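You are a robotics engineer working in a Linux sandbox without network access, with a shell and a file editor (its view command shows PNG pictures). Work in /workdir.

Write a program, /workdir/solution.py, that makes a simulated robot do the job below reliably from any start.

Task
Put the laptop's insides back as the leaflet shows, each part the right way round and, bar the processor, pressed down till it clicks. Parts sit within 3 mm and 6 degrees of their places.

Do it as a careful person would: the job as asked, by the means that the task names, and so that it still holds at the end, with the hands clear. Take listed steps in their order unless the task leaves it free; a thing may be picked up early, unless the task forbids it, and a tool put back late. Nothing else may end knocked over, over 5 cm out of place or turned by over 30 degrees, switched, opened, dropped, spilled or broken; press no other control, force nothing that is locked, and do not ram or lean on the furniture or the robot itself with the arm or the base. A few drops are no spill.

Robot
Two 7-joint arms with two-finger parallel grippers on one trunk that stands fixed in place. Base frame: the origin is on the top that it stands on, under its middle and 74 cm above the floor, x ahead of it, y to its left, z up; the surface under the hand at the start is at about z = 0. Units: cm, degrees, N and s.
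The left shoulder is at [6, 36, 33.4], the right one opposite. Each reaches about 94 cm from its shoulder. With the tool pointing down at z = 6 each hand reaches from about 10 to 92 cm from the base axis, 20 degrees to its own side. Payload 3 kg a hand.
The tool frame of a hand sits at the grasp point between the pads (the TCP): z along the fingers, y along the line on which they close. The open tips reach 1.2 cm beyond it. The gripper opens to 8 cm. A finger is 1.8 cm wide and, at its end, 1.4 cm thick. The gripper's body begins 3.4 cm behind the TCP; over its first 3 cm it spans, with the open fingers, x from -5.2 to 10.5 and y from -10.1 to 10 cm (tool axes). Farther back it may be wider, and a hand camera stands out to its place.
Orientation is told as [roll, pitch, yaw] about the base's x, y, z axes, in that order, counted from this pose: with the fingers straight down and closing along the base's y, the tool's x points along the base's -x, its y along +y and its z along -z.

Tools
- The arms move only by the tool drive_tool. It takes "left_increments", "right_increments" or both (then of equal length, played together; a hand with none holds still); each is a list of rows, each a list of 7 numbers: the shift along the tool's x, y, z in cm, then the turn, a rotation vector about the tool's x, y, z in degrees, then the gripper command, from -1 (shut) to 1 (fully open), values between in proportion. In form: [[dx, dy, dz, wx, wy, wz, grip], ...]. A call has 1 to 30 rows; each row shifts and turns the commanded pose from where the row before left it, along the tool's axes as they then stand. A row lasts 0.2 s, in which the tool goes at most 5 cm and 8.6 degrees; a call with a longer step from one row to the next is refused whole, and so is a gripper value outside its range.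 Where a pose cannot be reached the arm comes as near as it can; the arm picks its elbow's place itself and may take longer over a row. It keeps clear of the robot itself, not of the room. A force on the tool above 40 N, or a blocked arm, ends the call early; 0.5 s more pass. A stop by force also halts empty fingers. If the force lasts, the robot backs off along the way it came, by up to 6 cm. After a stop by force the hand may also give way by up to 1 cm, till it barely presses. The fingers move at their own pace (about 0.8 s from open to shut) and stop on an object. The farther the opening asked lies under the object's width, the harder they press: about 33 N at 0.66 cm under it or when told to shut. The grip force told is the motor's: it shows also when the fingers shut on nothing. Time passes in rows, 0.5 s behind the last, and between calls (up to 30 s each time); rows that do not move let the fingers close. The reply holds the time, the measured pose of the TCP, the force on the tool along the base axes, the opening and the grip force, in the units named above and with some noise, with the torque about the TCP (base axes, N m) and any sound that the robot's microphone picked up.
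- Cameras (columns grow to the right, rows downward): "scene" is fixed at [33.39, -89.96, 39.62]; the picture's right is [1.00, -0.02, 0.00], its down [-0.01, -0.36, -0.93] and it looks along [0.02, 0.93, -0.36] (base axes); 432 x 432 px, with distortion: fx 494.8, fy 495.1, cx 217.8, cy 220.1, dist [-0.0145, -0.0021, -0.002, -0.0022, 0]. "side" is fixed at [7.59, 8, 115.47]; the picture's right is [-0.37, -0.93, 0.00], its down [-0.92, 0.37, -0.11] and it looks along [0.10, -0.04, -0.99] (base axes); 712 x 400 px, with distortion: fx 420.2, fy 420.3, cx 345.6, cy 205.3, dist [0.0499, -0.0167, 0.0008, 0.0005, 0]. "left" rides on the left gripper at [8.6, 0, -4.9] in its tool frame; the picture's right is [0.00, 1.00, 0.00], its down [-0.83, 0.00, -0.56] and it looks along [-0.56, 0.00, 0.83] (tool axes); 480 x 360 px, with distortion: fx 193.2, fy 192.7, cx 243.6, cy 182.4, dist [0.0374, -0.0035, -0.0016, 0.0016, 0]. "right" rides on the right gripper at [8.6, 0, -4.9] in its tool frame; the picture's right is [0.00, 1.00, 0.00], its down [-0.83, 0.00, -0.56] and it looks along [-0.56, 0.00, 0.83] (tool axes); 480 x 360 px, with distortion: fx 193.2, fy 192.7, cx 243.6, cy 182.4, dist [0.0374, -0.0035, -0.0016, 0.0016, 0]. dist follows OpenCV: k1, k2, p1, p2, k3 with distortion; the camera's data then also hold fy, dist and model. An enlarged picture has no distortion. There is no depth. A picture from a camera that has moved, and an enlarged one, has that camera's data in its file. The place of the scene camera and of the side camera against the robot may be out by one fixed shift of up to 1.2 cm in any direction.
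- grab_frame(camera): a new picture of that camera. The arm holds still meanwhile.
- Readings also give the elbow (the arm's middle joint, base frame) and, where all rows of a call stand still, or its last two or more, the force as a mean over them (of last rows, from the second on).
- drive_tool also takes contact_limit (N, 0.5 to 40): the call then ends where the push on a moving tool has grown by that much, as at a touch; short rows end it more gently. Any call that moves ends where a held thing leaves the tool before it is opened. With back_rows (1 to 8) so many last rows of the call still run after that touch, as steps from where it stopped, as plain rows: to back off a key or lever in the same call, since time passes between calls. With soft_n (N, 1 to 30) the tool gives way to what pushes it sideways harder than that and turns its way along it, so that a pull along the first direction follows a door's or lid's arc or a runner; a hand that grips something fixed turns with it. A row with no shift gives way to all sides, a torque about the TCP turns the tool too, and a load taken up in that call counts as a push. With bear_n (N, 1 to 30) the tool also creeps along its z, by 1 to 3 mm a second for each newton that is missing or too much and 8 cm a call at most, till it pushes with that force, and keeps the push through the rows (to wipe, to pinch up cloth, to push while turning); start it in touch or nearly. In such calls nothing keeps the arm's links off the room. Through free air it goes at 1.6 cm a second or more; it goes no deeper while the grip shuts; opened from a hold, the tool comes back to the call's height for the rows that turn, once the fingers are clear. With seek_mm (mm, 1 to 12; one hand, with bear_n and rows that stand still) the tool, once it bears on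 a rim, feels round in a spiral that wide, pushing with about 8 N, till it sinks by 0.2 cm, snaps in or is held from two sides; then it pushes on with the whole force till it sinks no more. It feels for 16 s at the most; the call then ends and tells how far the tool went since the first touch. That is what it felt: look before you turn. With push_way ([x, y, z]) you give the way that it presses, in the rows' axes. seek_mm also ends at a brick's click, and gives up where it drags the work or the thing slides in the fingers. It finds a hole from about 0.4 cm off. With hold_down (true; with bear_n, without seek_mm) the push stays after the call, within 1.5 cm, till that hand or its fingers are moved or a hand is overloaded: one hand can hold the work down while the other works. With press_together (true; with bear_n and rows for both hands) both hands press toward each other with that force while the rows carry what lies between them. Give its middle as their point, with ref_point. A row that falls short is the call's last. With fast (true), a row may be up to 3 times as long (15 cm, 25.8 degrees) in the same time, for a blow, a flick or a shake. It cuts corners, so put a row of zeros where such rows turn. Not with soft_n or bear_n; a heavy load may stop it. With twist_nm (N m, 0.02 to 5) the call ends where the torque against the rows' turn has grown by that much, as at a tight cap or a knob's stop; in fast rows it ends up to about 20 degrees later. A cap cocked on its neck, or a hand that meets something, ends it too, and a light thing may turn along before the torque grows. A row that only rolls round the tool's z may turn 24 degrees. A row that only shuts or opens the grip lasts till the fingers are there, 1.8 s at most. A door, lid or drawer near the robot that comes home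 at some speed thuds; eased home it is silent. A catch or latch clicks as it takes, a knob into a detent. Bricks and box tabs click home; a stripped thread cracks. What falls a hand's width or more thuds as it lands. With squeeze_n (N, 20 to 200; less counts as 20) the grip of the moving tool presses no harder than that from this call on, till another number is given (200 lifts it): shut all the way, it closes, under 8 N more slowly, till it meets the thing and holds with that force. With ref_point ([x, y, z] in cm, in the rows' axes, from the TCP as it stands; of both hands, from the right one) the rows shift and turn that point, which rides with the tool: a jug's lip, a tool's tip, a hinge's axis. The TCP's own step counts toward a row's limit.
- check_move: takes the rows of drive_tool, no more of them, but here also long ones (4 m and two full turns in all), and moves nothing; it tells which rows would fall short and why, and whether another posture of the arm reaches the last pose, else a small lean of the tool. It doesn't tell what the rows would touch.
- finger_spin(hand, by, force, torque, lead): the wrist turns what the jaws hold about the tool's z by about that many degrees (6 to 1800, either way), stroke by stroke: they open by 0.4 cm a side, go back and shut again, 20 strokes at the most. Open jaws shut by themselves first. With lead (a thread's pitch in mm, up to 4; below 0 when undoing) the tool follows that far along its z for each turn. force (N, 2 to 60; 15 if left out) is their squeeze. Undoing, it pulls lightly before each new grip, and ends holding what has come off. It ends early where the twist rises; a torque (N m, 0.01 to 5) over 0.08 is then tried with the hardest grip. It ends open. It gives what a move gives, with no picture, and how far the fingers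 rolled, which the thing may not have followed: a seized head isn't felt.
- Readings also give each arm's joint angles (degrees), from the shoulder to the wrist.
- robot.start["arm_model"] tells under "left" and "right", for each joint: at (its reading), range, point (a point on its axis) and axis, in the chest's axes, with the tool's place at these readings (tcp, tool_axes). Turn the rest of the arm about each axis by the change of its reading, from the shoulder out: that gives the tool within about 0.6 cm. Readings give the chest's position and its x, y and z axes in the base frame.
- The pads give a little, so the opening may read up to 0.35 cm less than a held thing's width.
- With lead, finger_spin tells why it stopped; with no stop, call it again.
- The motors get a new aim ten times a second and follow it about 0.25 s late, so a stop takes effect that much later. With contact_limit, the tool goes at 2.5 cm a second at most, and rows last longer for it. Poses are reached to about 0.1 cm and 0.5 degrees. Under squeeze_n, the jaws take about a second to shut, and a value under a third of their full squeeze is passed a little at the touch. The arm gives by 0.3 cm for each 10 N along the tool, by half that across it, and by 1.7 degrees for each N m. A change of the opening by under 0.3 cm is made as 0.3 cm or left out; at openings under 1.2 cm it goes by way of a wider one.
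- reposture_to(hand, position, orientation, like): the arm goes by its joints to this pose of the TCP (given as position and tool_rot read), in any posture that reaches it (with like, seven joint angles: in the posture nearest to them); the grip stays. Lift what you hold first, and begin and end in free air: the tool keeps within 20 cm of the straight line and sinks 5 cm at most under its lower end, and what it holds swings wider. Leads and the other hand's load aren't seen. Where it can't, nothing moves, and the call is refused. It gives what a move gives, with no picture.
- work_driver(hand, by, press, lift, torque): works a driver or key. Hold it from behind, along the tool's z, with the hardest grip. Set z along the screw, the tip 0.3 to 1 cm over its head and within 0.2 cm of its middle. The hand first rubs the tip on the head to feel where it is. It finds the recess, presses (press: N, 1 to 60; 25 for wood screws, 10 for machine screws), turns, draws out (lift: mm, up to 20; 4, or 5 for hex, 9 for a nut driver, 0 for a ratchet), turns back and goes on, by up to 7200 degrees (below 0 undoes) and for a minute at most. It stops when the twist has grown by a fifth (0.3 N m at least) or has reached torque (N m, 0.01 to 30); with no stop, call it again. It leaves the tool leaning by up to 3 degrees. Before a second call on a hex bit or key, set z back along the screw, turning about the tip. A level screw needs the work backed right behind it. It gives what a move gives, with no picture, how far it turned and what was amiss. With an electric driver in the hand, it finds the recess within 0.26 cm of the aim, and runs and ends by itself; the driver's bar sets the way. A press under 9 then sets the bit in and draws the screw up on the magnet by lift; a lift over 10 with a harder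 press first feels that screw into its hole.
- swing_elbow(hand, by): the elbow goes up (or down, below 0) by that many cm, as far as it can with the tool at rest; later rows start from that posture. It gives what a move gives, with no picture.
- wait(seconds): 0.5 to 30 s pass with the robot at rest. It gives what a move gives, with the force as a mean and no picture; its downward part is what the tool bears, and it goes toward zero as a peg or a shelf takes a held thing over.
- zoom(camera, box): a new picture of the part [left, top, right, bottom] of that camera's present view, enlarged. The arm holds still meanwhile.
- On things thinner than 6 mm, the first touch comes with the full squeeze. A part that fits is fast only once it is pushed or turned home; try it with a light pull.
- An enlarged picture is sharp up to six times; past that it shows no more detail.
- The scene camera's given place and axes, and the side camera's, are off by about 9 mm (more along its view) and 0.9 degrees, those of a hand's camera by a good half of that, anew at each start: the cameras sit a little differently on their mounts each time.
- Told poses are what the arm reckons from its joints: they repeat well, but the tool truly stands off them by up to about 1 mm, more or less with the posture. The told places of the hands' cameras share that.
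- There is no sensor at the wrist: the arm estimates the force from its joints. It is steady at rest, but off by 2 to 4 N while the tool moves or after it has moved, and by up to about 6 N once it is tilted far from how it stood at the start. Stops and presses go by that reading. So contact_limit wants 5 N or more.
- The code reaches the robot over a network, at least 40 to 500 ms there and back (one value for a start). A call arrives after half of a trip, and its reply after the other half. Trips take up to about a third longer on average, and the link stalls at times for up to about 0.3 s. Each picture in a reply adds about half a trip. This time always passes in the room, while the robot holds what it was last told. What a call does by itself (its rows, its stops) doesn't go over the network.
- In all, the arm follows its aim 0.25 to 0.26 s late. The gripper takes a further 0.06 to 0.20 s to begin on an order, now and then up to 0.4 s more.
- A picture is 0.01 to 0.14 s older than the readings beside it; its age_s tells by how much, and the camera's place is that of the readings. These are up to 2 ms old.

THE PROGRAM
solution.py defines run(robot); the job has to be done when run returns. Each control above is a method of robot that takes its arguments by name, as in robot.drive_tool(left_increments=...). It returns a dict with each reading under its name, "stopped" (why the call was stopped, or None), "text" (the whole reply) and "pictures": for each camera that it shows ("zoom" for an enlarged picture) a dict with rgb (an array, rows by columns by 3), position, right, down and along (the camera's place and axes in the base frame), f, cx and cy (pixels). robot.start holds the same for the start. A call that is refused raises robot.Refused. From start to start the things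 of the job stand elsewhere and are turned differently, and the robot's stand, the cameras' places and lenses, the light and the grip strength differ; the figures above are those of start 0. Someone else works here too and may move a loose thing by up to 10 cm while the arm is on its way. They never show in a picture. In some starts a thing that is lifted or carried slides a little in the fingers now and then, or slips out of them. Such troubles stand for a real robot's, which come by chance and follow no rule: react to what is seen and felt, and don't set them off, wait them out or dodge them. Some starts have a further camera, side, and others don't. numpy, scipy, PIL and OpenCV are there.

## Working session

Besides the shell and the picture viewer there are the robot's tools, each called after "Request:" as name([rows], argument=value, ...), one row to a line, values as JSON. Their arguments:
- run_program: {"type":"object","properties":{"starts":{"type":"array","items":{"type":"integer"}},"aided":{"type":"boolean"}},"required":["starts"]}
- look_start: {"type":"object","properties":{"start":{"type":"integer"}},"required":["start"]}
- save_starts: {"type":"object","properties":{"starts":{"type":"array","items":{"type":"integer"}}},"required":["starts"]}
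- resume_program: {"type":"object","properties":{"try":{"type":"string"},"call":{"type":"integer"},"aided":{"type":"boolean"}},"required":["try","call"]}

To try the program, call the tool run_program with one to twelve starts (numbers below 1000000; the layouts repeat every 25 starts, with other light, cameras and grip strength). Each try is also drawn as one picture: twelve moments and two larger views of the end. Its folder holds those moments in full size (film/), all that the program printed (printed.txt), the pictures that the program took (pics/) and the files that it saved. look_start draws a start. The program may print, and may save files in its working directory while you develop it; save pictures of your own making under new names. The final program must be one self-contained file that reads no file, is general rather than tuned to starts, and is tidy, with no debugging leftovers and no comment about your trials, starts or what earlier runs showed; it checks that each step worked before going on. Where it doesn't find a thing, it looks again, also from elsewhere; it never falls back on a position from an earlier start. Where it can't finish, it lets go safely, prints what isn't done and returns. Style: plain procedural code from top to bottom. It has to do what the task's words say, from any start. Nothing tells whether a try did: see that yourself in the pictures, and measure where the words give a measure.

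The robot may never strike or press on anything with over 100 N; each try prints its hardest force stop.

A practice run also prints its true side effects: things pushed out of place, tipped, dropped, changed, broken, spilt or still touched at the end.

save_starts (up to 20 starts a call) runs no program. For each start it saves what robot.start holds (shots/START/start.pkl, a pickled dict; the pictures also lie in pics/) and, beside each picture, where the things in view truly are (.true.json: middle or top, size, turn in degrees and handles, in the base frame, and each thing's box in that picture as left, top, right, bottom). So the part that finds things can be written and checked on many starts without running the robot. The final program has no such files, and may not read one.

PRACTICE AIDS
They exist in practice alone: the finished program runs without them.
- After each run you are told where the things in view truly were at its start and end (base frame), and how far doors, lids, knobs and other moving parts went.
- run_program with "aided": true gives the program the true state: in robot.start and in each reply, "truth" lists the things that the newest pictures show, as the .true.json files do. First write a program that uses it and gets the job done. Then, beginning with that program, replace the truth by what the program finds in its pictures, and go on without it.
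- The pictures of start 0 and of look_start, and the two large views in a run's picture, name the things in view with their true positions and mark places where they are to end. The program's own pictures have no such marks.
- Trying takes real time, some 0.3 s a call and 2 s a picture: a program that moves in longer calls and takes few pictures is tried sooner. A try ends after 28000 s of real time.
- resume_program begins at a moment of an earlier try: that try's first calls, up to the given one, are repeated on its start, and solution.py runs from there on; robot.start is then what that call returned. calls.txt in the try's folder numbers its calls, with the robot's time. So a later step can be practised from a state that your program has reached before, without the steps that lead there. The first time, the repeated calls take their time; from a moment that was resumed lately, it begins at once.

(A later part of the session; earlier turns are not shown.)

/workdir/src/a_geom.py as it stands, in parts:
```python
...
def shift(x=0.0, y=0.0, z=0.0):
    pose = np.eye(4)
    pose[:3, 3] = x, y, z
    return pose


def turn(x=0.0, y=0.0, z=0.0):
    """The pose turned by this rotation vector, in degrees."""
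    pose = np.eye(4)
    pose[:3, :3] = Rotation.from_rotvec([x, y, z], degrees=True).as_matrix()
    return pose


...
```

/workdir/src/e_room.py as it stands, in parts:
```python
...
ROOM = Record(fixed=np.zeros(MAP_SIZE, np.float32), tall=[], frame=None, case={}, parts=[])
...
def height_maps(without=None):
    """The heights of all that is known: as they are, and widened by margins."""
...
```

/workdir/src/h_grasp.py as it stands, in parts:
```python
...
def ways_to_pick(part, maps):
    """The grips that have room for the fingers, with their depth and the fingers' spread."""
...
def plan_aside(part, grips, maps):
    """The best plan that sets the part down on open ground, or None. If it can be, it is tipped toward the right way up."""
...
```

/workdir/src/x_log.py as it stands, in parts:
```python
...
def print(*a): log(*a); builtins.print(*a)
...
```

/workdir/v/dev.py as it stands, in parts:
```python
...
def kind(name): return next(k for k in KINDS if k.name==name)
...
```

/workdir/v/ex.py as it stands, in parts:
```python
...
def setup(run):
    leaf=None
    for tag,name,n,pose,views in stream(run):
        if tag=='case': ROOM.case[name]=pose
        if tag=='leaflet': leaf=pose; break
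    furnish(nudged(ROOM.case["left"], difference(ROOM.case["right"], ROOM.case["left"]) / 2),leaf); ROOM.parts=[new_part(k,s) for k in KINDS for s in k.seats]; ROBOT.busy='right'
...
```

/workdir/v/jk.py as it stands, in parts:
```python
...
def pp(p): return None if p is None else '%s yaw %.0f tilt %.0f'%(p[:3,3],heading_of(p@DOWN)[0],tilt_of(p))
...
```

```bash
cd /workdir; cat src/d_arm.py src/e_room.py
```

```text
# ---------------------------------------------------------------- the arms

HANDS = ("right", "left")
SIDE = {"right": -1, "left": 1}
JOINT_RANGE = np.array([[-164, 164], [-99, 99], [-164, 164], [6, 174], [-164, 164], [-33, 179], [-209, 119]])
TIP = 1.24  # from the grasp point to the fingertips
CAMERA = np.array([[0, -0.83, -0.56, 8.6], [1, 0, 0, 0], [0, -0.56, 0.83, -4.9], [0, 0, 0, 1]])
DOWN = turn(y=180)
KEEP_OFF = np.array([(0, -6, -5.4, 13.8), (0, 6, -5.4, 13.8), (-1.5, 0, -5.3, 13.8), (8.8, 0, -5.5, 11.2), (0, 0, -22, 15.1)])
ROBOT = Record(api=None, now=None, busy=None, opening={"left": 8.0, "right": 8.0}, held={"left": None, "right": None},
               clicks=0, popped=False)


class Trouble(Exception):
    """A step did not go as it should."""


def call(control, **arguments):
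    reply = getattr(ROBOT.api, control)(**arguments)
    if "time_s" in reply and "left_position" in reply:
        ROBOT.now = reply
    heard = " ".join(line for line in reply["text"].splitlines() if line.startswith("heard"))
    ROBOT.clicks += "snap" in heard or "click" in heard
    ROBOT.popped |= "pop" in heard
    return reply


def tool_pose(hand):
    pose = shift(*ROBOT.now[hand + "_position"])
    pose[:3, :3] = Rotation.from_euler("xyz", ROBOT.now[hand + "_tool_rot"], degrees=True).as_matrix()
    return pose @ DOWN


def pointing(place, yaw, pitch=0.0):
    """Tool pose with the fingers down; pitch swings them toward the camera's side."""
    return shift(*place) @ turn(z=yaw) @ turn(y=pitch) @ DOWN


def shoulder(hand):
    return np.array([6.0, 36.0 * SIDE[hand], 33.4])


def bearing(hand, place):
    return np.degrees(np.arctan2(*(place - shoulder(hand))[1::-1]))


def signed_angle(a, b, axis):
    return np.degrees(np.arctan2(dot(np.cross(a, b), axis), dot(a, b)))


def off_body(hand, points):
    """How far each point is from the arms' feet and from the trunk, which the hand may come nearer to."""
    posts = ((6, 36 * SIDE[hand], 1), (6, -36 * SIDE[hand], 0), (0, 0, 5.5))
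    return np.min([np.hypot(points[:, 0] - x, points[:, 1] - y) + leeway for x, y, leeway in posts], axis=0)


def posture(hand, pose):
    """The easiest elbow-up posture that reaches the tool pose, or None."""
    base, mirror = shoulder(hand), -SIDE[hand]
    x, y, z = pose[:3, :3].T
    roll = np.arange(-200, 111, 5.0)
    outward = np.outer(-np.cos(np.radians(roll)), x) + np.outer(np.sin(np.radians(mirror * roll)), y)
    wrist = pose[:3, 3] - 20.7 * z - 8.8 * outward
    wrist_axis = np.cross(outward, z)
    span = np.linalg.norm(base - wrist, axis=1)
    home = (base - wrist) / span[:, None]
    upper, fore = np.hypot(31.6, 8.25), np.hypot(38.4, 8.25)
    upper_crank, fore_crank = np.arctan2(8.25, 31.6), np.arctan2(8.25, 38.4)
    flat = home - dot(home, wrist_axis)[:, None] * wrist_axis
    with np.errstate(invalid="ignore", divide="ignore"):
        bend = np.pi + upper_crank + fore_crank - np.arccos((upper ** 2 + fore ** 2 - span ** 2) / (2 * upper * fore))
        opening = np.arccos((fore ** 2 + span ** 2 - upper ** 2) / (2 * fore * span)) + fore_crank
        cosine = (np.cos(opening) / np.linalg.norm(flat, axis=1))[:, None]
        back = unit(flat) * cosine + np.cross(wrist_axis, unit(flat)) * np.sqrt(1 - cosine ** 2)
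        elbow_axis = unit(np.cross(home, back))
        elbow = wrist + 38.4 * back - 8.25 * np.cross(elbow_axis, back)
        rising = unit(elbow - base) * np.cos(upper_crank) - np.cross(elbow_axis, unit(elbow - base)) * np.sin(upper_crank)
        facing = unit(np.cross(elbow_axis, UP) * [1, 1, 0])
        lean = np.sign(dot(rising, facing))[:, None]
        heading = unit(lean * rising * [1, 1, 0] + 0.02 * facing)
        joints = np.c_[mirror * np.degrees(np.arctan2(heading[:, 1], heading[:, 0])),
                       lean[:, 0] * np.degrees(np.arccos(rising[:, 2])),
                       mirror * signed_angle(np.cross(UP, heading), elbow_axis, rising), np.degrees(bend),
                       mirror * signed_angle(elbow_axis, wrist_axis, -back), signed_angle(-back, z, wrist_axis), roll]
    margin = np.minimum(joints - JOINT_RANGE[:, 0], JOINT_RANGE[:, 1] - joints)
    swing = np.degrees(np.abs(np.arcsin(elbow_axis[:, 2])))
    strain = swing / 25 + 2 * np.sum(np.maximum(0, 1 - margin / 22) ** 2, axis=1) + np.maximum(0, 75 - joints[:, 3]) / 20
    possible = (margin.min(1) > 3) & (joints[:, 3] > 45) & (swing < 35) & (wrist[:, 2] > 9) & (off_body(hand, wrist) > 16)
    room = np.min(off_body(hand, apply(pose, KEEP_OFF[:, :3])) - KEEP_OFF[:, 3])
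    if not possible.any() or room < -0.2:
        return None
    best = np.argmin(np.where(possible, strain, np.inf))
    return Record(joints=joints[best], elbow=elbow[best], wrist=wrist[best], strain=strain[best] + max(0, 1.2 - room))


def is_twisted(hand):
    """Whether the arm has wound itself into a posture that limits its reach."""
    joints = ROBOT.now[hand + "_joint angles"]
    return abs(joints[0]) > 125 or abs(joints[2]) > 80


def rows_along(hand, start, poses, pace=4.5, swing=8.0):
    rows = []
    for goal in poses:
        distance, angle = gap(goal, start)
        if distance < 0.01 and angle < 0.05 and (rows or goal is not poses[-1]):
            continue
        count = int(max(1, np.ceil(distance / pace), np.ceil(angle / swing)))
        step = difference(goal, start) / count
        for _ in range(count):
            rows.append([*map(float, np.r_[step[:3] @ start[:3, :3], step[3:] @ start[:3, :3]]), ROBOT.opening[hand] / 4 - 1])
            start = nudged(start, step)
    return rows


def drive(hand, *poses, pace=4.5, **options):
    """Moves the tool straight through the poses. Tells why it was stopped, if it was."""
    rows = rows_along(hand, tool_pose(hand), poses, pace)
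    for first in range(0, len(rows), 30):
        stopped = call("drive_tool", **{hand + "_increments": rows[first:first + 30]}, **options)["stopped"]
        if stopped:
            return stopped
    return None


def in_reach(hand, poses):
    """Asks the robot whether the tool can go straight through these poses from where it is."""
    picked = [poses[index] for index in np.unique(np.round(np.linspace(0, len(poses) - 1, 30)).astype(int))]
    rows = rows_along(hand, tool_pose(hand), picked, pace=400, swing=360)
    text = call("check_move", **{hand + "_increments": rows})["text"]
    if "no clear posture" in text:
        raise Trouble(f"the {hand} hand cannot reach {poses[-1][:3, 3].round()}")
    return "every row is in reach" in text


def set_fingers(hand, opening, **options):
    ROBOT.opening[hand] = float(np.clip(opening, 0, 8))
    call("drive_tool", **{hand + "_increments": [[0, 0, 0, 0, 0, 0, ROBOT.opening[hand] / 4 - 1]]}, **options)
    return ROBOT.now[hand + "_grip_width"]


def look(hand, target, width):
    """An enlarged picture that takes in about that many cm round the target."""
    local = apply(inverse(tool_pose(hand) @ CAMERA), target)
    half = int(np.clip(97 * width / max(local[2], 1) * np.linalg.norm(local) / max(local[2], 1), 40, 236)) // 4 * 4
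    extent = np.array([half, half * 3 // 4])
    middle = np.clip([242, 181] + 193 * local[:2] / max(local[2], 1), extent, [480, 360] - extent).astype(int)
    reply = call("zoom", camera=hand, box=[*map(int, middle - extent), *map(int, middle + extent)])
    return view_of(reply["pictures"]["zoom"], hand)
# ---------------------------------------------------------------- the room, and moving through it

CELL, CORNER, MAP_SIZE = 0.1, np.array([-20.0, -100.0]), (1150, 1950)
ROOM = Record(fixed=np.zeros(MAP_SIZE, np.float32), tall=[], frame=None, case={}, parts=[])


def stamp(heights, body, pose):
    """Raises the height map to the top of the body."""
    planes = body.planes @ inverse(pose)
    for index, (corners, _) in enumerate(body.solids):
        cells = (apply(pose, corners)[:, :2] - CORNER) / CELL
        (x0, y0), (x1, y1) = np.clip([cells.min(0), cells.max(0) + 2], 0, MAP_SIZE).astype(int)
        x, y = CORNER[0] + CELL * np.arange(x0, x1)[:, None], CORNER[1] + CELL * np.arange(y0, y1)
        top, bottom = np.inf, -np.inf
        for a, b, c, d in planes[body.owner == index]:
            level = -(a * x + b * y + d - 0.03 * np.hypot(a, b)) / (c if abs(c) > 1e-6 else 1e-6)
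            top, bottom = (np.minimum(top, level), bottom) if c > -1e-6 else (top, np.maximum(bottom, level))
        heights[x0:x1, y0:y1] = np.maximum(heights[x0:x1, y0:y1], np.where(top > bottom, top, 0))


def height_maps(without=None):
    """The heights of all that is known: as they are, and widened by margins."""
    heights = ROOM.fixed.copy()
    for part in ROOM.parts:
        if part.pose is not None and part is not without:
            stamp(heights, part.kind.body, part.pose)
    return Record(plain=heights, **{name: cv2.dilate(heights, np.ones((cells, cells)))
                                    for name, cells in (("sharp", 3), ("roomy", 7), ("wide", 21))})


def height_at(heights, points):
    cells = np.clip((points[..., :2] - CORNER) / CELL + 0.5, 0, np.array(MAP_SIZE) - 1).astype(int)
    return heights[cells[..., 0], cells[..., 1]]


def room_below(heights, pose, points):
    points = apply(pose, points)
    return float(np.min(points[:, 2] - height_at(heights, points)))


def skin(solids, spacing):
    """Points all over the outside of the solids."""
    found = []
    for corners, _ in solids:
        for a, b, c in corners[ConvexHull(corners).simplices]:
            count = int(np.linalg.norm([a - b, b - c, c - a], axis=1).max() / spacing) + 2
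            u, v = np.mgrid[:count + 1, :count + 1].reshape(2, -1, 1) / count
            found.append((a + u * (b - a) + v * (c - a))[(u + v)[:, 0] < 1.001])
    found = np.concatenate(found)
    return found[np.unique(np.round(found / spacing * 1.2), axis=0, return_index=True)[1]]


FINGER = [joined(box(-0.75, 0.75, 0, 1.4, 1.2, TIP, None), box(-0.9, 0.9, 0, 1.4, -1.0, 1.1, None)),
          joined(box(-0.9, 0.9, 0.8, 1.4, -1.1, -1.0, None), box(-1.05, 1.05, 1.0, 2.7, -3.4, -2.8, None))]
PALM = [joined(box(-1.4, 1.4, -9.8, 9.8, -3.5, -3.4, None), box(-3.1, 3.1, -10.3, 10.3, -12.5, -9, None)),
        box(-5.6, -3, -1.8, 1.8, -11.5, -6, None),
        joined(*[box(x, x + 0.1, -1.5, 1.5, z, z + 0.1, None) for x, z in ((10.5, -5.8), (12.5, -9), (7.6, -7.2), (3, -13))]),
        disc(0, 0, 6.5, -26, -12, None)]
FINGER_POINTS = np.r_[skin(FINGER, 0.25), FINGER[0][0]]
PALM_POINTS = skin(PALM, 1.5)


def finger_points(opening):
    one = FINGER_POINTS + [0, opening / 2, 0]
    return np.r_[one, one * [1, -1, 1]]


def hand_shape(opening):
    fingers = [((corners + [0, opening / 2, 0]) * [1, side, 1], None) for corners, _ in FINGER for side in (-1, 1)]
    return shape(fingers + PALM[:1])


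def outer_points(hand):
    """Points on the hand and on what it holds, in the tool frame."""
    points = np.r_[PALM_POINTS, finger_points(ROBOT.opening[hand])[::12]]
    load = ROBOT.held[hand]
    return points if load is None else np.r_[points, apply(load.part.in_hand, load.part.kind.points)]


def heading_of(pose):
    """The tool's turn about the upright, and its lean apart from that turn."""
    lean = pose @ DOWN
    yaw = np.degrees(np.arctan2(lean[1, 0] - lean[0, 1], lean[0, 0] + lean[1, 1]))
    return yaw, rotation_of(turn(z=-yaw) @ lean)


def way_across(hand, start, goal, roll, band):
    """Poses from start to goal that keep off the shoulder, within a band of x and within the wrist's range."""
    ends = np.array([start[:3, 3], goal[:3, 3]])
    (yaw, lean), (last_yaw, last_lean) = heading_of(start), heading_of(goal)
    spin = bearing(hand, ends[1]) - bearing(hand, ends[0]) + SIDE[hand] * (roll - ROBOT.now[hand + "_joint angles"][6])
    spin += (last_yaw - yaw - spin + 180) % 360 - 180
    radii = np.linalg.norm((ends - shoulder(hand))[:, :2], axis=1)
    count = int(max(1, np.ceil(np.linalg.norm(ends[1] - ends[0]) / 4), np.ceil(max(abs(spin), *np.abs(last_lean - lean)) / 7.5)))
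    poses = []
    for share in np.linspace(0, 1, count + 1):
        place = ends[0] + share * (ends[1] - ends[0])
        outward = (place - shoulder(hand)) * [1, 1, 0]
        least = min(radii[0] + share * (radii[1] - radii[0]), 34)
        x, y, _ = shoulder(hand) + unit(outward) * max(np.linalg.norm(outward), least)
        poses.append(shift(np.clip(x, *band), y, place[2]) @ turn(z=yaw + share * spin) @ turn(*(lean + share * (last_lean - lean))) @ DOWN)
    return [*between(start, poses[0]), *poses, *between(goal, poses[-1])[::-1]]


def between(start, end):
    count = int(np.ceil(gap(end, start)[0] / 4 - 0.01))
    return [nudged(start, difference(end, start) * index / count) for index in range(count)]


def raised(pose, by):
    return shift(z=by) @ pose


def arrived(hand, goal):
    distance, angle = gap(tool_pose(hand), goal)
    return distance < 0.7 and angle < 3


def clear_ways(hand, goal, roll, maps):
    """Ways to above the goal that keep clear of all that is known and stay as low as they can: one in each band of x."""
    start, points = tool_pose(hand), outer_points(hand)
    if room_below(maps.wide, raised(start, 4), points) < 0:
        steps = [shift(*apply(turn(z=angle), [1.5, 0, 1])) @ start for angle in range(0, 360, 45)]
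        start = max(steps, key=lambda pose: room_below(maps.wide, pose, points))
    for lowest, band in [(3, (-9, 90)), (3, (22, 52)), (3, (30, 45)), (3, (36, 38)), (17, (36, 38))]:
        way = way_across(hand, start, goal, roll, band)
        lifts = np.array([max(0, lowest - pose[2, 3], 1.9 - room_below(maps.wide, pose, points)) for pose in way])
        steps = np.abs(np.subtract.outer(*[np.arange(len(way))] * 2))
        lifts = np.max(lifts - 2.5 * np.maximum(steps - 1, 0), axis=1)
        if lifts.max() < 26:
            yield [raised(pose, lift) for pose, lift in zip(way, lifts)]


def stretch(hand, maps):
    """Takes the hand into free air and the arm into its easiest posture."""
    free = pointing((40, 28 * SIDE[hand], 32), 0)
    joints = posture(hand, free).joints
    call("swing_elbow", hand=hand, by=25)
    way = next(clear_ways(hand, free, joints[6], maps), None)
    if way is None or drive(hand, *way, free) or gap(tool_pose(hand), free)[0] > 12:
        raise Trouble(f"the {hand} hand cannot get into free air")
    try:
        call("reposture_to", hand=hand, position=free[:3, 3].tolist(), orientation=[0, 0, 0], like=joints.tolist())
    except ROBOT.api.Refused:
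        raise Trouble(f"the {hand} arm cannot take up its posture")


def travel(hand, goal, maps=None, onward=()):
    """Goes up, across and down to the goal, if the arm can go on from there to the onward poses."""
    maps, stance = maps or height_maps(), posture(hand, goal)
    if stance is None:
        raise Trouble(f"the {hand} hand cannot reach {goal[:3, 3].round()}")
    for stretched in (False, True):
        way = next((way for way in clear_ways(hand, goal, stance.joints[6], maps) if in_reach(hand, [*way, goal, *onward])), None)
        if way or stretched:
            break
        stretch(hand, maps)
    if way is None:
        raise Trouble(f"the {hand} hand has no way to {goal[:3, 3].round()}")
    rise = difference(goal, way[-1])[2]
    stopped = drive(hand, *way, *[raised(goal, height) for height in (1.5, 0) if height <= abs(rise)])
    if not stopped and not arrived(hand, goal):
        stopped = drive(hand, goal, pace=2)
    if stopped or not arrived(hand, goal):
        raise Trouble(f"the {hand} hand did not get to {goal[:3, 3].round()}: {stopped or 'it fell short'}")


def gets_to(hand, goal, maps=None):
    try:
        travel(hand, goal, maps)
    except Trouble:
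        return False
    return True


def park(hand):
    rest = pointing((36, 62 * SIDE[hand], 36), 40 * SIDE[hand])
    if gap(tool_pose(hand), rest)[0] > 3:
        travel(hand, rest)


def use(hand):
    """Takes the other hand out of the way and unwinds this arm."""
    ROBOT.busy = hand
    park(HANDS[hand == "right"])
    if is_twisted(hand):
        stretch(hand, height_maps())


def aimed_at(target, distance, yaw, pitch):
    """The tool pose whose camera sees the target from that distance, clear of the fingers."""
    pose = pointing((0, 0, 0), yaw, pitch)
    sight = apply(pose, [-np.sin(np.radians(28)), 0, np.cos(np.radians(28))])
    return shift(*(target - distance * sight - apply(pose, CAMERA[:3, 3]))) @ pose


def within_reach(hand, pose, maps, clearance=2.0):
    return room_below(maps.wide, pose, outer_points(hand)) > clearance and posture(hand, pose)


def line_is_free(maps, eye, target):
    points = target + np.linspace(0.2, 1, 30)[:, None] * (eye - target)
    return bool(np.all(points[:, 2] > height_at(maps.plain, points)))


def vantage(hand, target, distance, maps, sidesteps=(0,), leaning=28, turned=0):
    """Tool poses, side by side, from which to look at the target; None if there are none."""
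    choices = sorted((abs(pitch - leaning) / 12 + abs(yaw - turned) / 50, yaw, pitch)
                     for yaw in range(-150, 181, 30) for pitch in (28, 16, 40, 4, 52, -8, 64, -20))
    for _, yaw, pitch in choices:
        middle = aimed_at(target, distance, bearing(hand, target) + yaw, pitch)
        poses = [middle @ shift(y=sidestep) for sidestep in sidesteps]
        stances = [line_is_free(maps, (pose @ CAMERA)[:3, 3], target) and within_reach(hand, pose, maps) for pose in poses]
        if all(stance and stance.strain < 1.5 for stance in stances):
            return poses
    return None


def picture_of(hand, target, width):
    view = look(hand, target, width)
    view.hiding = [(hand_shape(ROBOT.now[hand + "_grip_width"]), tool_pose(hand)), *ROOM.tall]
    return view


def hand_for(place):
    """The hand in use, unless the place lies well on the other hand's side."""
    return ROBOT.busy if SIDE[ROBOT.busy] * place[1] > -np.clip(0.6 * place[0], 8, 20) else HANDS[ROBOT.busy == "right"]


def views_of(target, distance, width, sidesteps=(0,), **preferences):
    """Pictures of a place from about that distance; none if no hand gets there."""
    maps, nearer = height_maps(), hand_for(target)
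    for hand in (nearer, HANDS[nearer == "right"]):
        ROBOT.opening[hand] = 8
        for extra in (0, 5, 12):
            poses = vantage(hand, target, distance + extra, maps, np.multiply(sidesteps, distance + extra), **preferences)
            if not poses:
                continue
            try:
                use(hand)
                views = []
                for pose in poses:
                    travel(hand, pose, maps)
                    views.append(picture_of(hand, target, width))
                return views
            except Trouble:
                continue
    return []
```

```bash
cd /workdir; export OMP_NUM_THREADS=1 OPENBLAS_NUM_THREADS=1; cat > /tmp/j7.py <<'E'
exec(open('/workdir/v/jk.py').read().split('\nif __na'+'me__')[0])
K=kind('power jack'); run='036_start301'; setup(run); part=[p for p in ROOM.parts if p.kind is K][0]
for place,rest in (((46,-41,0.81),turn(x=180)),((30,-30,0.81),turn(z=40)@turn(x=180)),((20,-3,0.61),turn(z=40)@turn(x=180))):
    part.pose=shift(*place)@rest@shift(*-K.middle); maps=height_maps(part); t=time.time()
    pl=plan_aside(part,ways_to_pick(part,maps),maps); g=pl.grip
    print(pl.hand,pp(pl.goal),'w',g.width,'pitch',g.pitch,'drop',pl.drop,'cost %.1f'%pl.cost,'%.0fs'%(time.time()-t))
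E
python3 /tmp/j7.py; for r in runs/036_start*; do echo == $r; grep -E "TROUBLE|pop|thud|STOPPED|slideplan|draw_out|Traceback|^end" $r/log.txt | grep -v "force on the tool was\|above 40" | cut -c1-170 | head -14; done
```

```text
right [ 44.01 -41.55   1.47] yaw 180 tilt 123 w 1.6 pitch -12 drop 0 cost 2.8 1s
right [ 44.   -41.61   1.38] yaw -90 tilt 111 w 1.4 pitch 45 drop 0 cost 3.3 1s
right [ 44.   -41.55   1.52] yaw -90 tilt 123 w 1.4 pitch -12 drop 0 cost 2.8 1s
== runs/036_start301
   TROUBLE [91 102s] the right hand cannot reach [15. 12. 28.]
Traceback (most recent call last):
end [1147 1742s] cpu 332
== runs/036_start303
     STOPPED [731 1474s] drive_tool stopped in row 10 (left hand): the force on the tool passed its limit at 40 N (the readings are from after the stop); the commanded po
     STOPPED [795 1581s] drive_tool stopped in row 2 (left hand): the force on the tool passed its limit at 40 N (the readings are from after the stop); the commanded pos
end [1455 2530s] cpu 117
== runs/036_start305
   TROUBLE [453 763s] the left hand cannot reach [12. -9. 13.]
   TROUBLE [454 763s] the left hand cannot reach [10. -9. 18.]
   TROUBLE [455 763s] the left hand cannot reach [ 13. -13.  25.]
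   TROUBLE [618 994s] the left hand cannot reach [ 25. -29.   2.]
   TROUBLE [619 994s] the left hand cannot reach [ 25. -29.   2.]
  slideplan [697 1118s] lid hinge ('right', array([2.5 , 4.33, 0.  ]))
end [1024 1610s] cpu 183
== runs/036_start310
   TROUBLE [403 510s] the left hand cannot reach [ 25. -29.   2.]
  slideplan [609 784s] power jack ('left', array([-5.,  0.,  0.]))
end [876 1169s] cpu 135
== runs/036_start315
   TROUBLE [343 428s] the left hand cannot reach [ 25. -29.   2.]
   TROUBLE [478 620s] the left hand cannot reach [  9. -21.   2.]
   TROUBLE [479 620s] the left hand cannot reach [ 10. -20.   2.]
   TROUBLE [485 630s] the right hand did not get to [ 10. -21.   2.]: it fell short
   TROUBLE [495 641s] the left hand cannot reach [  9. -21.   2.]
end [811 1057s] cpu 96
== runs/036_start319
   TROUBLE [139 178s] the main board is no longer where it was
     STOPPED [210 350s] drive_tool stopped in row 10 (right hand): the force on the tool passed its limit at 40 N (the readings are from after the stop); the commanded po
     STOPPED [269 502s] drive_tool stopped in row 5 (right hand): the force on the tool passed its limit at 40 N (the readings are from after the stop); the commanded pos
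   draw_out [398 840s] [-1.62  1.22  0.22 -1.32 -0.5  -0.28] [-0.8, 0.1, 0.8]
   TROUBLE [400 842s] the main board is not in the fingers as it should be
   TROUBLE [622 1112s] the left hand cannot reach [ 25. -29.   2.]
end [1039 1652s] cpu 107
== runs/036_start320
end [722 852s] cpu 77
== runs/036_start402
     STOPPED [239 371s] drive_tool stopped in row 1 (right hand): the force on the tool passed its limit at 40 N (the readings are from after the stop); the commanded pos
     STOPPED [277 442s] drive_tool stopped in row 10 (right hand): the force on the tool passed its limit at 40 N (the readings are from after the stop); the commanded po
     STOPPED [379 611s] drive_tool stopped in row 10 (right hand): the force on the tool passed its limit at 40 N (the readings are from after the stop); the commanded po
     STOPPED [429 674s] drive_tool stopped in row 3 (right hand): the held thing left the tool; the commanded pose is now the measured one
   draw_out [434 686s] [-0.07  1.09 -0.01 -0.25  0.13 -0.  ] [3.1, -0.9, 6.1]
   TROUBLE [436 688s] the main board is not in the fingers as it should be
     STOPPED [457 722s] drive_tool stopped in row 27 (left hand): the held thing left the tool; the commanded pose is now the measured one
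   TROUBLE [457 722s] the left hand did not get to [ 43. -17.   6.]: stopped in row 27 (left hand): the held thing left the tool; the commanded pose is now the measured o
   TROUBLE [692 1025s] the fingers met something on their way round the radio card
end [1136 1592s] cpu 106
== runs/036_start417
     STOPPED [161 229s] drive_tool stopped in row 7 (left hand): the force on the tool passed its limit at 40 N (the readings are from after the stop); the commanded pose
     STOPPED [710 981s] drive_tool stopped in row 4 (right hand): the force on the tool passed its limit at 40 N (the readings are from after the stop); the commanded pos
     STOPPED [877 1192s] drive_tool stopped in row 4 (left hand): the held thing left the tool; the commanded pose is now the measured one
   draw_out [882 1205s] [-1.06  0.67  0.04 -0.09 -0.04 -0.  ] [0.7, 1.6, 0.8]
   TROUBLE [884 1207s] the hard drive is not in the fingers as it should be
end [940 1278s] cpu 110
== runs/036_start423
   TROUBLE [48 49s] the left hand cannot reach [ 32. -20.  15.]
   TROUBLE [388 533s] the memory stick is no longer where it was
   TROUBLE [420 582s] the right hand did not get to [ 45. -22.   3.]: stopped in row 1 (right hand): the force on the tool changed by as much as was asked; the commanded 
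     HEARD [526 722s] drive_tool heard: pop
     STOPPED [987 1325s] drive_tool stopped in row 1 (left hand): the force on the tool passed its limit at 40 N (the readings are from after the stop); the commanded pos
     STOPPED [1013 1360s] drive_tool stopped in row 2 (left hand): the force on the tool passed its limit at 40 N (the readings are from after the stop); the commanded po
end [1029 1379s] cpu 149
```

```bash
cd /workdir; grep -n -B12 -A22 "\[429 674s\]" runs/036_start402/log.txt | cut -c1-200; echo; grep -B14 -A12 "\[526 722s\]" runs/036_start423/log.txt | cut -c1-200; echo; grep -B6 -A8 "\[420 582s\]" runs/036_start423/log.txt | cut -c1-200; echo;  grep -B5 -A8 "\[877 1192s\]" runs/036_start417/log.txt | cut -c1-200
```

```text
67-     [17.01  7.23  2.45][ 2 -2 15] [17.01  7.24  2.44][ 0 -2 24] [17.01  7.25  2.44][-1 -4 27] [17.02  7.26  2.44][-8 -1 26] [17.04  7.26  2.44][-14   0  25] [17.06  7.26  2.44][-17   1  25] [17.13
68-   stroked [380 614s] [0.38 0.  ]
69-  sunken [389 620s] 3 [18.27  6.91] yaw 117
70-  stroke [389 620s] right step [0.69 0.4 ] tip [17.21  7.31  1.24] yaw 90 pitch 8 cost 4.5
71-   touch [389 620s] right [ 43.61 -33.03   2.47] yaw 90 tilt 8
72-   touched [393 628s] [ 0.1  -0.02  0.12] [0.1, 2.5, 1.7]
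73-     [17.03  7.42  2.56][ 0 -2 13] [17.01  7.44  2.54][-2 -3 22] [17.    7.45  2.53][-1 -1 25] [16.98  7.48  2.48][-7 -4 29] [17.1   7.51  2.5 ][-10  -3  29] [17.28  7.62  2.52][-9 -5 26] [17.45  7
74-   stroked [406 647s] [0.6  0.35]
75-  sunken [415 655s] 3 [18.97  7.11] yaw 114
76-MAIN BOARD [415 655s]
77-  examine [421 662s] main board right True [46.74 18.24  1.67] yaw 108 tilt 0 ev 0.47 
78-  plan [421 662s] main board right SEAT w 2.97 [-0.44  1.23  1.31] pitch 0 depth 1.01 drop 0.00 spread 0.9 cost 1.1
79:     STOPPED [429 674s] drive_tool stopped in row 3 (right hand): the held thing left the tool; the commanded pose is now the measured one
80-   draw_out [434 686s] [-0.07  1.09 -0.01 -0.25  0.13 -0.  ] [3.1, -0.9, 6.1]
81-   TROUBLE [436 688s] the main board is not in the fingers as it should be
82-   hold [436 688s] w 0.00 [0. 0. 0.] [-0. -0. -0.] 0.05
83-   release [436 688s] [   5.69   37.01    3.52   -0.13   -0.06 -161.88] [-0.8, 1.9, -0.7]
84-  examine [444 695s] main board right True [46.68 19.49  1.67] yaw 109 tilt 0 ev 0.49 
85-  plan [444 695s] main board left SEAT w 2.97 [-0.44  1.23  1.31] pitch 12 depth 1.01 drop 0.00 spread 0.9 cost 1.9
86-   hold [455 716s] w 2.96 [ 0.   -0.06  0.01] [-0.01  0.31 -0.06] 0.45
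87-     STOPPED [457 722s] drive_tool stopped in row 27 (left hand): the held thing left the tool; the commanded pose is now the measured one
88-   TROUBLE [457 722s] the left hand did not get to [ 43. -17.   6.]: stopped in row 27 (left hand): the held thing left the tool; the commanded pose is now the measured one
89-   release [457 722s] [0.24 0.05 3.14 0.35 0.23 0.14] [0.3, -1.7, -0.5]
90-   recognise [465 730s] 2 views cpu 0 [ 41.83 -15.79   1.79] yaw -79 tilt 3
91-  examine [465 730s] main board left True [ 41.8  -15.82   2.67] yaw -79 tilt 3 ev 0.46 [ 0.62  1.7   0.3   1.92 -2.58 10.94]
92-  plan [465 730s] main board right SEAT w 2.97 [-0.44  1.23  1.31] pitch 0 depth 1.01 drop 0.00 spread 0.9 cost 0.6
93-   hold [476 750s] w 2.96 [-0.04  0.01  0.02] [-0.14  0.17 -0.08] 0.49
94-   hold [479 752s] w 2.96 [-0.01 -0.    0.01] [ 0.06 -0.06 -0.07] 0.50
95-   seat [-0.01  0.   -0.   -0.01  0.   -0.01]
96-   release [484 758s] [ 0.02  0.06  0.17  0.05 -0.03 -0.34] [-1.4, 2.4, 0.0]
97-  examine [492 765s] main board right True [ 41.02 -17.48   2.47] yaw -90 tilt 0 ev 0.54 [-0.02 -0.05  0.1   0.04 -0.18 -0.31]
98-   touch [492 765s] right [ 42.27 -16.99   4.05] yaw -0 tilt 0
99-   touched [496 772s] [0.04 0.   0.13] [-0.4, 0.4, 3.4]
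100-   bear [497 774s] 12 [ 0.03  0.03 -0.02] [-1.1, 1.5, 11.4]
101-     HEARD [498 775s] drive_tool heard: snap

   release [484 673s] [ 0.01 -0.03  0.07  0.04  0.02  0.14] [-1.2, -2.9, -0.3]
  examine [494 686s] memory stick right True [ 44.   -22.2    2.26] yaw -89 tilt 0 ev 0.51 [-0.16 -0.13  0.08 -0.15  0.07  0.2 ]
   touch [494 686s] right [ 44.17 -22.07   3.62] yaw 91 tilt 0
   touched [498 692s] [-0.08  0.    0.09] [0.4, -0.1, 0.4]
   bear [499 694s] 12 [ 0.06 -0.02 -0.03] [-1.1, 0.7, 11.4]
     HEARD [500 695s] drive_tool heard: snap
   bear [500 695s] 20 [-0.01  0.04 -0.12] [-3.2, -0.1, 20.2]
MEMORY STICK [501 697s]
  examine [507 701s] memory stick right True [ 24.53 -50.29   0.8 ] yaw -89 tilt 1 ev 0.57 
  plan [507 701s] memory stick right SEAT w 6.80 [0.  0.  0.3] pitch 24 depth 0.24 drop 0.24 spread 0.9 cost 5.2
   hold [516 711s] w 6.74 [ 0.    0.03 -0.  ] [ 0.09 -0.67 -0.13] 0.68
   hold [519 714s] w 6.74 [ 0.04 -0.04  0.06] [0.03 0.03 0.1 ] 0.64
   seat [-0.06  0.04 -0.01  0.    0.    0.01]
   release [524 719s] [ 0.04 -0.07  0.31  0.08 -0.15  0.17] [2.7, 0.2, 1.6]
     HEARD [526 722s] drive_tool heard: pop
  examine [532 727s] memory stick right True [ 38.39 -22.07   2.27] yaw -89 tilt 1 ev 0.55 [-0.17  0.06  0.05 -0.43  0.28 -0.08]
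   touch [532 727s] right [ 42.42 -17.08   4.02] yaw 91 tilt 0
     HEARD [536 732s] drive_tool heard: snap
   touched [536 732s] [ 0.08 -0.02  0.01] [0.1, 0.5, 1.3]
   touch [537 733s] right [38.27 -3.78  3.64] yaw 90 tilt 0
   touched [541 739s] [ 0.01  0.07 -0.03] [0.4, -0.2, 0.3]
   bear [542 741s] 12 [ 0.   -0.01 -0.01] [-1.8, -0.8, 12.7]
   bear [543 743s] 20 [0.01 0.02 0.  ] [-0.8, -0.7, 21.0]
   bear [544 745s] 30 [ 0.    0.   -0.01] [-0.2, -1.2, 29.8]
   touch [545 747s] right [ 42.78 -12.68   4.73] yaw 91 tilt 0
   touched [549 752s] [-0.01  0.05  0.09] [0.6, 0.4, 0.7]
   bear [550 754s] 12 [-0.01  0.   -0.01] [-0.2, 0.1, 12.8]

   recognise [398 552s] 2 views cpu 2 [ 24.56 -40.06   0.54] yaw -89 tilt 1
  examine [404 559s] memory stick right True [ 24.57 -40.04   0.78] yaw -89 tilt 0 ev 0.33 
  plan [404 559s] memory stick right SEAT w 6.80 [0.  1.2 0.3] pitch 35 depth 0.24 drop 0.24 spread 0.9 cost 6.8
   hold [413 576s] w 6.74 [ 0.02 -0.03 -0.01] [ 0.19 -0.14 -0.1 ] 0.69
   hold [416 578s] w 6.74 [0.03 0.08 0.  ] [-0.07 -0.49 -0.03] 0.71
   seat [-0.07 -0.02 -0.01  0.   -0.    0.05]
   TROUBLE [420 582s] the right hand did not get to [ 45. -22.   3.]: stopped in row 1 (right hand): the force on the tool changed by as much as was asked; the commanded pose now lies on the row's lin
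   release [424 587s] [-19.4  -17.88  -1.35   0.09  -0.57  -0.35] [2.0, 2.0, 1.8]
   recognise [432 594s] 2 views cpu 2 [ 24.64 -40.08   0.55] yaw -90 tilt 1
  examine [438 600s] memory stick right True [ 24.65 -40.08   0.79] yaw -90 tilt 0 ev 0.41 
  plan [438 600s] memory stick left ASIDE [18.   -4.05  0.  ] yaw 45 tilt 0 w 6.80 [0.  0.  0.3] pitch 0 depth 0.26 drop 0.00 spread 0.9 cost 4.6
     stretch [440 610s] left [95.3, 36.6, -141.8, 141.6, 23.1, 70.0, -20.6]
   hold [452 632s] w 6.74 [ 0.01  0.   -0.04] [-0.19 -0.32  0.08] 0.62
   hold [455 637s] w 6.74 [ 0.05  0.01 -0.03] [-0.09 -0.2   0.07] 0.63
   release [459 642s] [ 0.    0.    0.23  0.2  -0.22 -0.04] [-0.9, -3.4, -1.8]

     HEARD [862 1175s] drive_tool heard: snap
   bear [862 1175s] 20 [-0.05  0.03 -0.12] [-1.3, 3.7, 18.9]
HARD DRIVE [863 1177s]
  examine [869 1182s] hard drive left True [16.56  5.08  0.41] yaw 114 tilt 0 ev 0.62 
  plan [869 1182s] hard drive left SEAT w 5.40 [-2.4  0.   0.8] pitch 24 depth 0.38 drop 0.00 spread 0.9 cost 2.3
     STOPPED [877 1192s] drive_tool stopped in row 4 (left hand): the held thing left the tool; the commanded pose is now the measured one
   draw_out [882 1205s] [-1.06  0.67  0.04 -0.09 -0.04 -0.  ] [0.7, 1.6, 0.8]
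   TROUBLE [884 1207s] the hard drive is not in the fingers as it should be
   hold [884 1207s] w 5.02 [0. 0. 0.] [-0. -0.  0.] 0.11
   release [884 1207s] [ -14.66   26.27    2.79    0.01   -0.   -155.24] [-0.2, 0.8, -0.6]
   recognise [892 1214s] 2 views cpu 0 [15.84  4.99 -0.02] yaw 116 tilt 1
  examine [892 1214s] hard drive left True [15.83  4.99  0.41] yaw 116 tilt 0 ev 0.61 
  plan [892 1214s] hard drive right SEAT w 5.40 [-2.4  0.   0.8] pitch 35 depth 0.76 drop 0.00 spread 0.9 cost 6.2
   hold [903 1235s] w 5.32 [-0.02  0.02  0.05] [ 0.07 -0.41 -0.32] 0.63
```

```bash
cd /workdir; cat src/j_wedge.py
```

```text
# ---------------------------------------------------------------- a processor that is caught under the case
# Between the case and its tray, a processor gives way only slowly, under a steady push. Till it reaches the wall, just
# its mirror-like die shows through the floor.

SUNKEN, DIE_TOP, CARD_TOP = 0.84, 1.23, 1.14
DIE, CARD = np.array([0.625, 0.79]), np.array([1.75, 1.75])
CORNERS = np.array([(1, 1, 0), (1, -1, 0), (-1, -1, 0), (-1, 1, 0)])
SLIP = 0.2  # the share of a stroke by which the fingertips creep over the processor


def inset(frame, half, points):
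    """How far inside a rectangle the points lie."""
    return np.min(half - np.abs(apply(inverse(frame), points)[..., :2]), axis=-1)


def under_case(pose, half=CARD):
    """How far each corner of the processor, or of its die, lies inside the outline of the case."""
    return inset(ROOM.frame, CASE_EDGE, apply(pose, CORNERS * [*half, 0]))


def overlap_with_case(pose):
    return max(under_case(pose).max(), inset(pose, CARD, apply(ROOM.frame, CORNERS * [*CASE_EDGE, 0])).max())


def grid_round(middle, reach, cell):
    x, y = np.meshgrid(*[cell * np.arange(-round(half / cell), round(half / cell) + 1) for half in reach], indexing="ij")
    return np.stack([x, y, 0 * x], -1) + middle


def traces(views, points, cell):
    """Where the die glints in the floor, and where the card shows beside the case: 1 for, -1 against, 0 hidden."""
    heights = cv2.dilate(ROOM.fixed, np.ones((3, 3)))
    ground = height_at(heights, points)
    floor, glints, beside, greens = [], [], [], []
    for view in views:
        coarse = points[::4, ::4]
        seen = unhidden(Record(**{**vars(view), "hiding": view.hiding[:1]}), coarse.reshape(-1, 3)).reshape(coarse.shape[:2])
        seen = cv2.erode(np.uint8(seen), np.ones((5, 5))).repeat(4, 0).repeat(4, 1)[:len(points), :points.shape[1]] > 0
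        rays = camera_of(view)[:3, 3] - points
        for rise in (0.1, 0.25, 0.45, 0.7):
            seen &= height_at(heights, points + rise * rays / rays[..., 2:]) < DIE_TOP + rise
        colours = colours_at(view, project(view, points), 0.7)
        level, weight = np.log(colours + 25), np.float32(seen & (np.abs(ground - 1.2) < 0.02))[..., None]
        blurred = cv2.blur(np.dstack([level * weight, weight]), (int(5 / cell),) * 2)
        floor.append(weight)
        glints.append(level - blurred[..., :3] / (blurred[..., 3:] + 1e-6))
        red, green, blue = np.moveaxis(level, -1, 0)
        beside.append(seen & (ground < 1.1) & (red - blue < 0.6))
        greens.append(beside[-1] * np.clip((green - np.maximum(red, blue)) / 0.12 - 0.3, 0, 1))
    count = np.sum(floor, axis=0)
    mean, square = (np.sum(np.multiply(floor, np.power(glints, power)), axis=0) / (count + 1e-6) for power in (1, 2))
    glint = np.mean(square - np.where(mean > 0, 0.7, 0.97) * mean ** 2, axis=-1)
    die = (count[..., 0] > 1) * (glint - 0.045 ** 2) / (glint + 0.045 ** 2)
    return np.float32(die), np.float32((2 * np.sum(greens, axis=0) - np.sum(beside, axis=0)) / np.maximum(np.sum(beside, axis=0), 1))


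def sunken_pose(views, middle, reach, cell):
    """The pose of a processor under the case that suits the views best, or None."""
    points = grid_round([*middle[:2], 1.2], reach, cell)
    die, card = traces(views, points, cell)
    patch, found = grid_round(0, (3, 3), cell), []
    for yaw in np.arange(0, 180, 60 * cell):
        score = 0
        for trace, half, hole in ((die, DIE, 0), (card, CARD, inset(turn(z=yaw), DIE, patch) > 0)):
            depth = inset(turn(z=yaw), half, patch)
            score += cv2.filter2D(trace, -1, np.clip(0.5 + depth / cell, 0, 1) - hole, borderType=cv2.BORDER_CONSTANT)
            score -= cv2.filter2D(np.maximum(trace, 0), -1, 0.6 * (np.abs(depth + 0.25) < 0.2), borderType=cv2.BORDER_CONSTANT)
        place = points.reshape(-1, 3)[score.argmax()]
        found.append(Record(cost=-score.max() * cell ** 2, pose=shift(*place[:2], SUNKEN) @ turn(z=yaw)))
    best = cheapest(found)
    return best.pose if best.cost < -0.35 else None


def ways_out(pose, maps, ducking):
    """Straight strokes that bring the processor out, the best first. Pressed on its card, it ducks under pads and walls."""
    cell, reach = 0.2, np.array([16, 21])
    points = grid_round(ROOM.frame[:3, 3], reach, cell)
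    depth, tall = inset(ROOM.frame, CASE_EDGE, points), height_at(maps.plain, points) > 1.25
    room = distance_transform_edt(~(tall & (depth < -0.2)), cell) - 1.2
    if not ducking:
        room = np.minimum(room, distance_transform_edt(~(tall & (depth > 0.35)), cell))
    toll = 1 + 3 * np.clip(1.7 - room, 0, 1) + 40 * np.clip(0.7 - room, 0, 0.7)
    left = np.where(depth < -3, 0.0, 1e4)
    for _ in range(120):
        for step in [(i, j) for i in range(-2, 3) for j in range(-2, 3) if np.gcd(i, j) == 1]:
            left = np.minimum(left, np.roll(left, step, (0, 1)) + cell * np.hypot(*step) * toll)
    strokes = []
    for angle in range(0, 360, 15):
        for length in (0.35, 0.5, 0.8, 1.3, 2, 3):
            step = apply(turn(z=angle), [length, 0, 0])
            line = (np.linspace(pose[:3, 3], pose[:3, 3] + step, 20) - points[0, 0])[:, :2].T / cell
            tolls, lefts = (map_coordinates(values, line, order=1, mode="nearest") for values in (toll, left))
            strokes.append(((lefts[0] - lefts[-1]) / (tolls.mean() * (length + 0.2)), step))
    return [(gain, step) for gain, step in sorted(strokes, key=lambda stroke: -stroke[0]) if gain > 0.3]


def ways_round(pose):
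    """Strokes along the wall, with their levers, that turn the processor if its die stands square to the wall and cannot duck."""
    place, skew = apply(inverse(ROOM.frame), pose[:3, 3]), (heading_of(inverse(ROOM.frame) @ pose @ DOWN)[0] + 45) % 90 - 45
    if abs(skew) > 14 or under_case(pose, DIE).min() < 0.05:
        return []
    axis, sense = np.argmin(CASE_EDGE - np.abs(place[:2])), np.copysign(1, skew)
    outward = ROOM.frame[:3, axis] * np.sign(place[axis])
    return [(apply(turn(z=75 * side), length * outward), 2 * side) for side in (sense, -sense) for length in (1.8, 1.2, 0.7)]


def fingertip_settings(part):
    """Ways to set the shut fingertips on the processor, flat or on their edge, the handiest first."""
    settings = []
    for yaw in heading_of(ROOM.frame @ DOWN)[0] + np.arange(0, 360, 45):
        for pitch in (0, 8, -8, 22, 38):
            lean = turn(z=yaw) @ on_tip_edge(pitch)
            tips = apply(lean, finger_points(0))
            sole = apply(turn(z=yaw), grid_round(0, (0 if pitch else 0.6, 1.2), 0.2).reshape(-1, 3))
            for hand in HANDS:
                tool = shift(*part.pose[:2, 3], DIE_TOP) @ lean
                cost = strain_at(hand, tool) + abs(pitch) / 25 + 2 * (hand != ROBOT.busy) + gap(tool, tool_pose(hand))[1] / 200
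                settings.append(Record(hand=hand, lean=lean, tips=tips[tips[:, 2] < 0.9][::2], sole=sole, flat=pitch == 0,
                                       cost=cost + worn(part, hand, tool) / 2))
    return sorted((setting for setting in settings if setting.cost < 6), key=lambda setting: setting.cost)


def strokes_to_try(pose, maps):
    """Yields, the best first: the face to press on, its height, whether with flat fingertips, the step and the lever."""
    if under_case(pose).min() < -0.3:
        corner = apply(pose, CORNERS[under_case(pose).argmin()] * [*CARD, 0]) - pose[:3, 3]
        pulls = [(step, 0.6 * np.cross(corner, unit(step))[2]) for _, step in ways_out(pose, maps, True)]
        yield from ((CARD, CARD_TOP, False, step, lever) for step, lever in ways_round(pose) + pulls)
    ways = ways_out(pose, maps, False)
    for flat in (True, False):
        for gain, step in ways:
            if gain > 0.65 * flat * ways[0][0] and under_case(shift(*step) @ pose, DIE).min() > -0.1:
                yield DIE, DIE_TOP, flat, step, 0


def plan_stroke(part, stalled):
    """Where to set the shut fingertips on the caught processor, and how far to push it; or None."""
    maps, pose, settings = height_maps(part), part.pose, fingertip_settings(part)
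    for half, top, flat, step, lever in strokes_to_try(pose, maps):
        alike = [plan for plan in stalled if plan.top == top and gap(plan.pose, pose)[0] < 0.5 and unit(plan.step) @ unit(step) > 0.95]
        plan = len(alike) < 3 and cheapest(stroke_on(pose, half, top, step, lever, way, maps) for way in settings if way.flat == flat)
        if plan:
            return plan
    return None


def stroke_on(pose, half, top, step, lever, setting, maps):
    """The best plan for this step, that far off the middle, with the fingertips set so on this face of the processor; or None."""
    spots = grid_round([*pose[:2, 3], top], (2.4, 2.4), 0.1).reshape(-1, 3)
    spots = spots[(inset(pose, half, spots) > -0.6) & (height_at(maps.sharp, spots) < top) & (inset(ROOM.frame, TRAY_EDGE, spots + step) > 0)]
    soles = spots[:, None] + setting.sole
    depth = np.minimum(inset(pose, half, soles), inset(pose, half, soles + SLIP * step))
    bearing_on = depth > 0.08
    count = bearing_on.sum(1) / (4 if setting.flat else 1)
    middles = (bearing_on[..., None] * soles).sum(1) / np.maximum(bearing_on.sum(1), 1)[:, None]
    cost = np.abs(np.cross(middles - pose[:3, 3], unit(step))[:, 2] - lever) + 0.5 * np.linalg.norm(middles - spots, axis=1)
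    cost += 3 * np.maximum(0, 0.35 - depth.max(1)) + 3 / np.maximum(count, 0.01) + abs(lever) * count / 10
    order = np.argsort(cost)
    spots, cost = spots[order[count[order] >= 3]], cost[order[count[order] >= 3]]
    for share in (1, 0, *np.arange(0.35, np.linalg.norm(step), 0.35) / np.linalg.norm(step)):
        tips = spots[:, None] + share * step + setting.tips
        free = np.all(tips[..., 2] > height_at(maps.sharp, tips), axis=1)
        spots, cost = spots[free], cost[free]
    if not len(spots):
        return None
    tool = shift(*spots[0]) @ setting.lean
    if min(room_below(maps.wide, moved, PALM_POINTS) for moved in (tool, shift(*step) @ tool)) < 0.3:
        return None
    return Record(hand=setting.hand, tool=tool, step=step, pose=pose, top=top, flat=setting.flat, cost=setting.cost + cost[0])


def stroke(plan):
    """Bears on the processor and pushes it along, till the stroke is done or it stalls. Tells how far it came."""
    hand, way, length = plan.hand, unit(plan.step), np.linalg.norm(plan.step)
    push, load = (22, 27) if plan.top == CARD_TOP else (22, 25.5) if plan.flat else (19, 22)
    touch(hand, plan.tool, [shift(*plan.step) @ plan.tool])
    start, gone = tool_pose(hand)[:3, 3], [0.0]
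    stopped = any(press_with(hand, -load * UP) for _ in range(3))
    while not stopped and gone[-1] < length - 0.04 and (len(gone) < 18 or gone[-1] - gone[-13] > 0.05):
        aim = unit((start + (gone[-1] + 1) * way - tool_pose(hand)[:3, 3]) * [1, 1, 0])
        stopped = press_with(hand, push * aim - load * UP, *((60, 0) if len(gone) < 4 else (110, 8)))
        gone.append((tool_pose(hand)[:3, 3] - start) @ way)
    for force in (load, load, 15, 5, 0):
        if np.linalg.norm(ROBOT.now[hand + "_force"]) > max(force, 5):
            press_with(hand, -force * UP)
    lift(hand, 4)
    return gone[-1] * way * (1 - SLIP)


def watch_sunken(part):
    """Looks closely, from above and aslant, for the processor under the case. Tells whether it is near where it should be."""
    place = part.pose[:3, 3] + 0.8 * UP
    views = views_of(place, 15, 11, leaning=28) + views_of(place, 16, 12, (-0.4, 0.4), leaning=4)
    pose = sunken_pose(views, place, (4.5, 4.5), 0.05) if views else None
    part.pose = part.pose if pose is None else pose
    part.doubt = doubt_about(part.pose, part.pose, np.array([0.3, 0.3, 0.3, 8, 8, 5]))
    return pose is not None


def is_caught(part):
    return overlap_with_case(part.pose) > 0 and middle_of(part)[2] < 1.3 and tilt_of(part.pose) < 10


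def is_found_caught(part, views):
    """Searches for the processor in the open and, in these and further views, under the case. Tells whether it is there."""
    for round_number in range(1, 5):
        if part.pose is not None and examine(part) and not is_caught(part):
            return False
        views = views or [view for x, y in ((-10, -5), (-10, 5), (0, 5), (0, -5), (10, -5), (10, 5)) for leaning in (28, 4)
                          for view in views_of(apply(ROOM.frame, [x, y, 2]), 20, 22, (-0.4, 0.4), leaning=leaning)]
        part.pose, views = sunken_pose(views, ROOM.frame[:3, 3], (14.5, 19.5), 0.1), []
        if part.pose is not None and watch_sunken(part):
            return is_caught(part)
        survey(round_number)
    raise Trouble("the processor was not found")


def free_processor(part, views):
    """Works the processor out from under the case, if it is caught there."""
    caught, stalled = is_found_caught(part, views), []
    for _ in range(90):
        if not caught:
            return
        plan, near = plan_stroke(part, stalled), neighbours(part)
        if not plan and not near:
            break
        try:
            if plan:
                part.pose = shift(*stroke(plan)) @ part.pose
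            else:
                set_aside(near)
        except Trouble:
            let_go(ROBOT.busy)
        caught = is_caught(part) if watch_sunken(part) else is_found_caught(part, [])
        if plan and difference(part.pose, plan.pose)[:3] @ unit(plan.step) < 0.12:
            part.tried.append((plan.hand, plan.tool))
            stalled.append(plan)
    raise Trouble("the processor does not come out from under the case")
```

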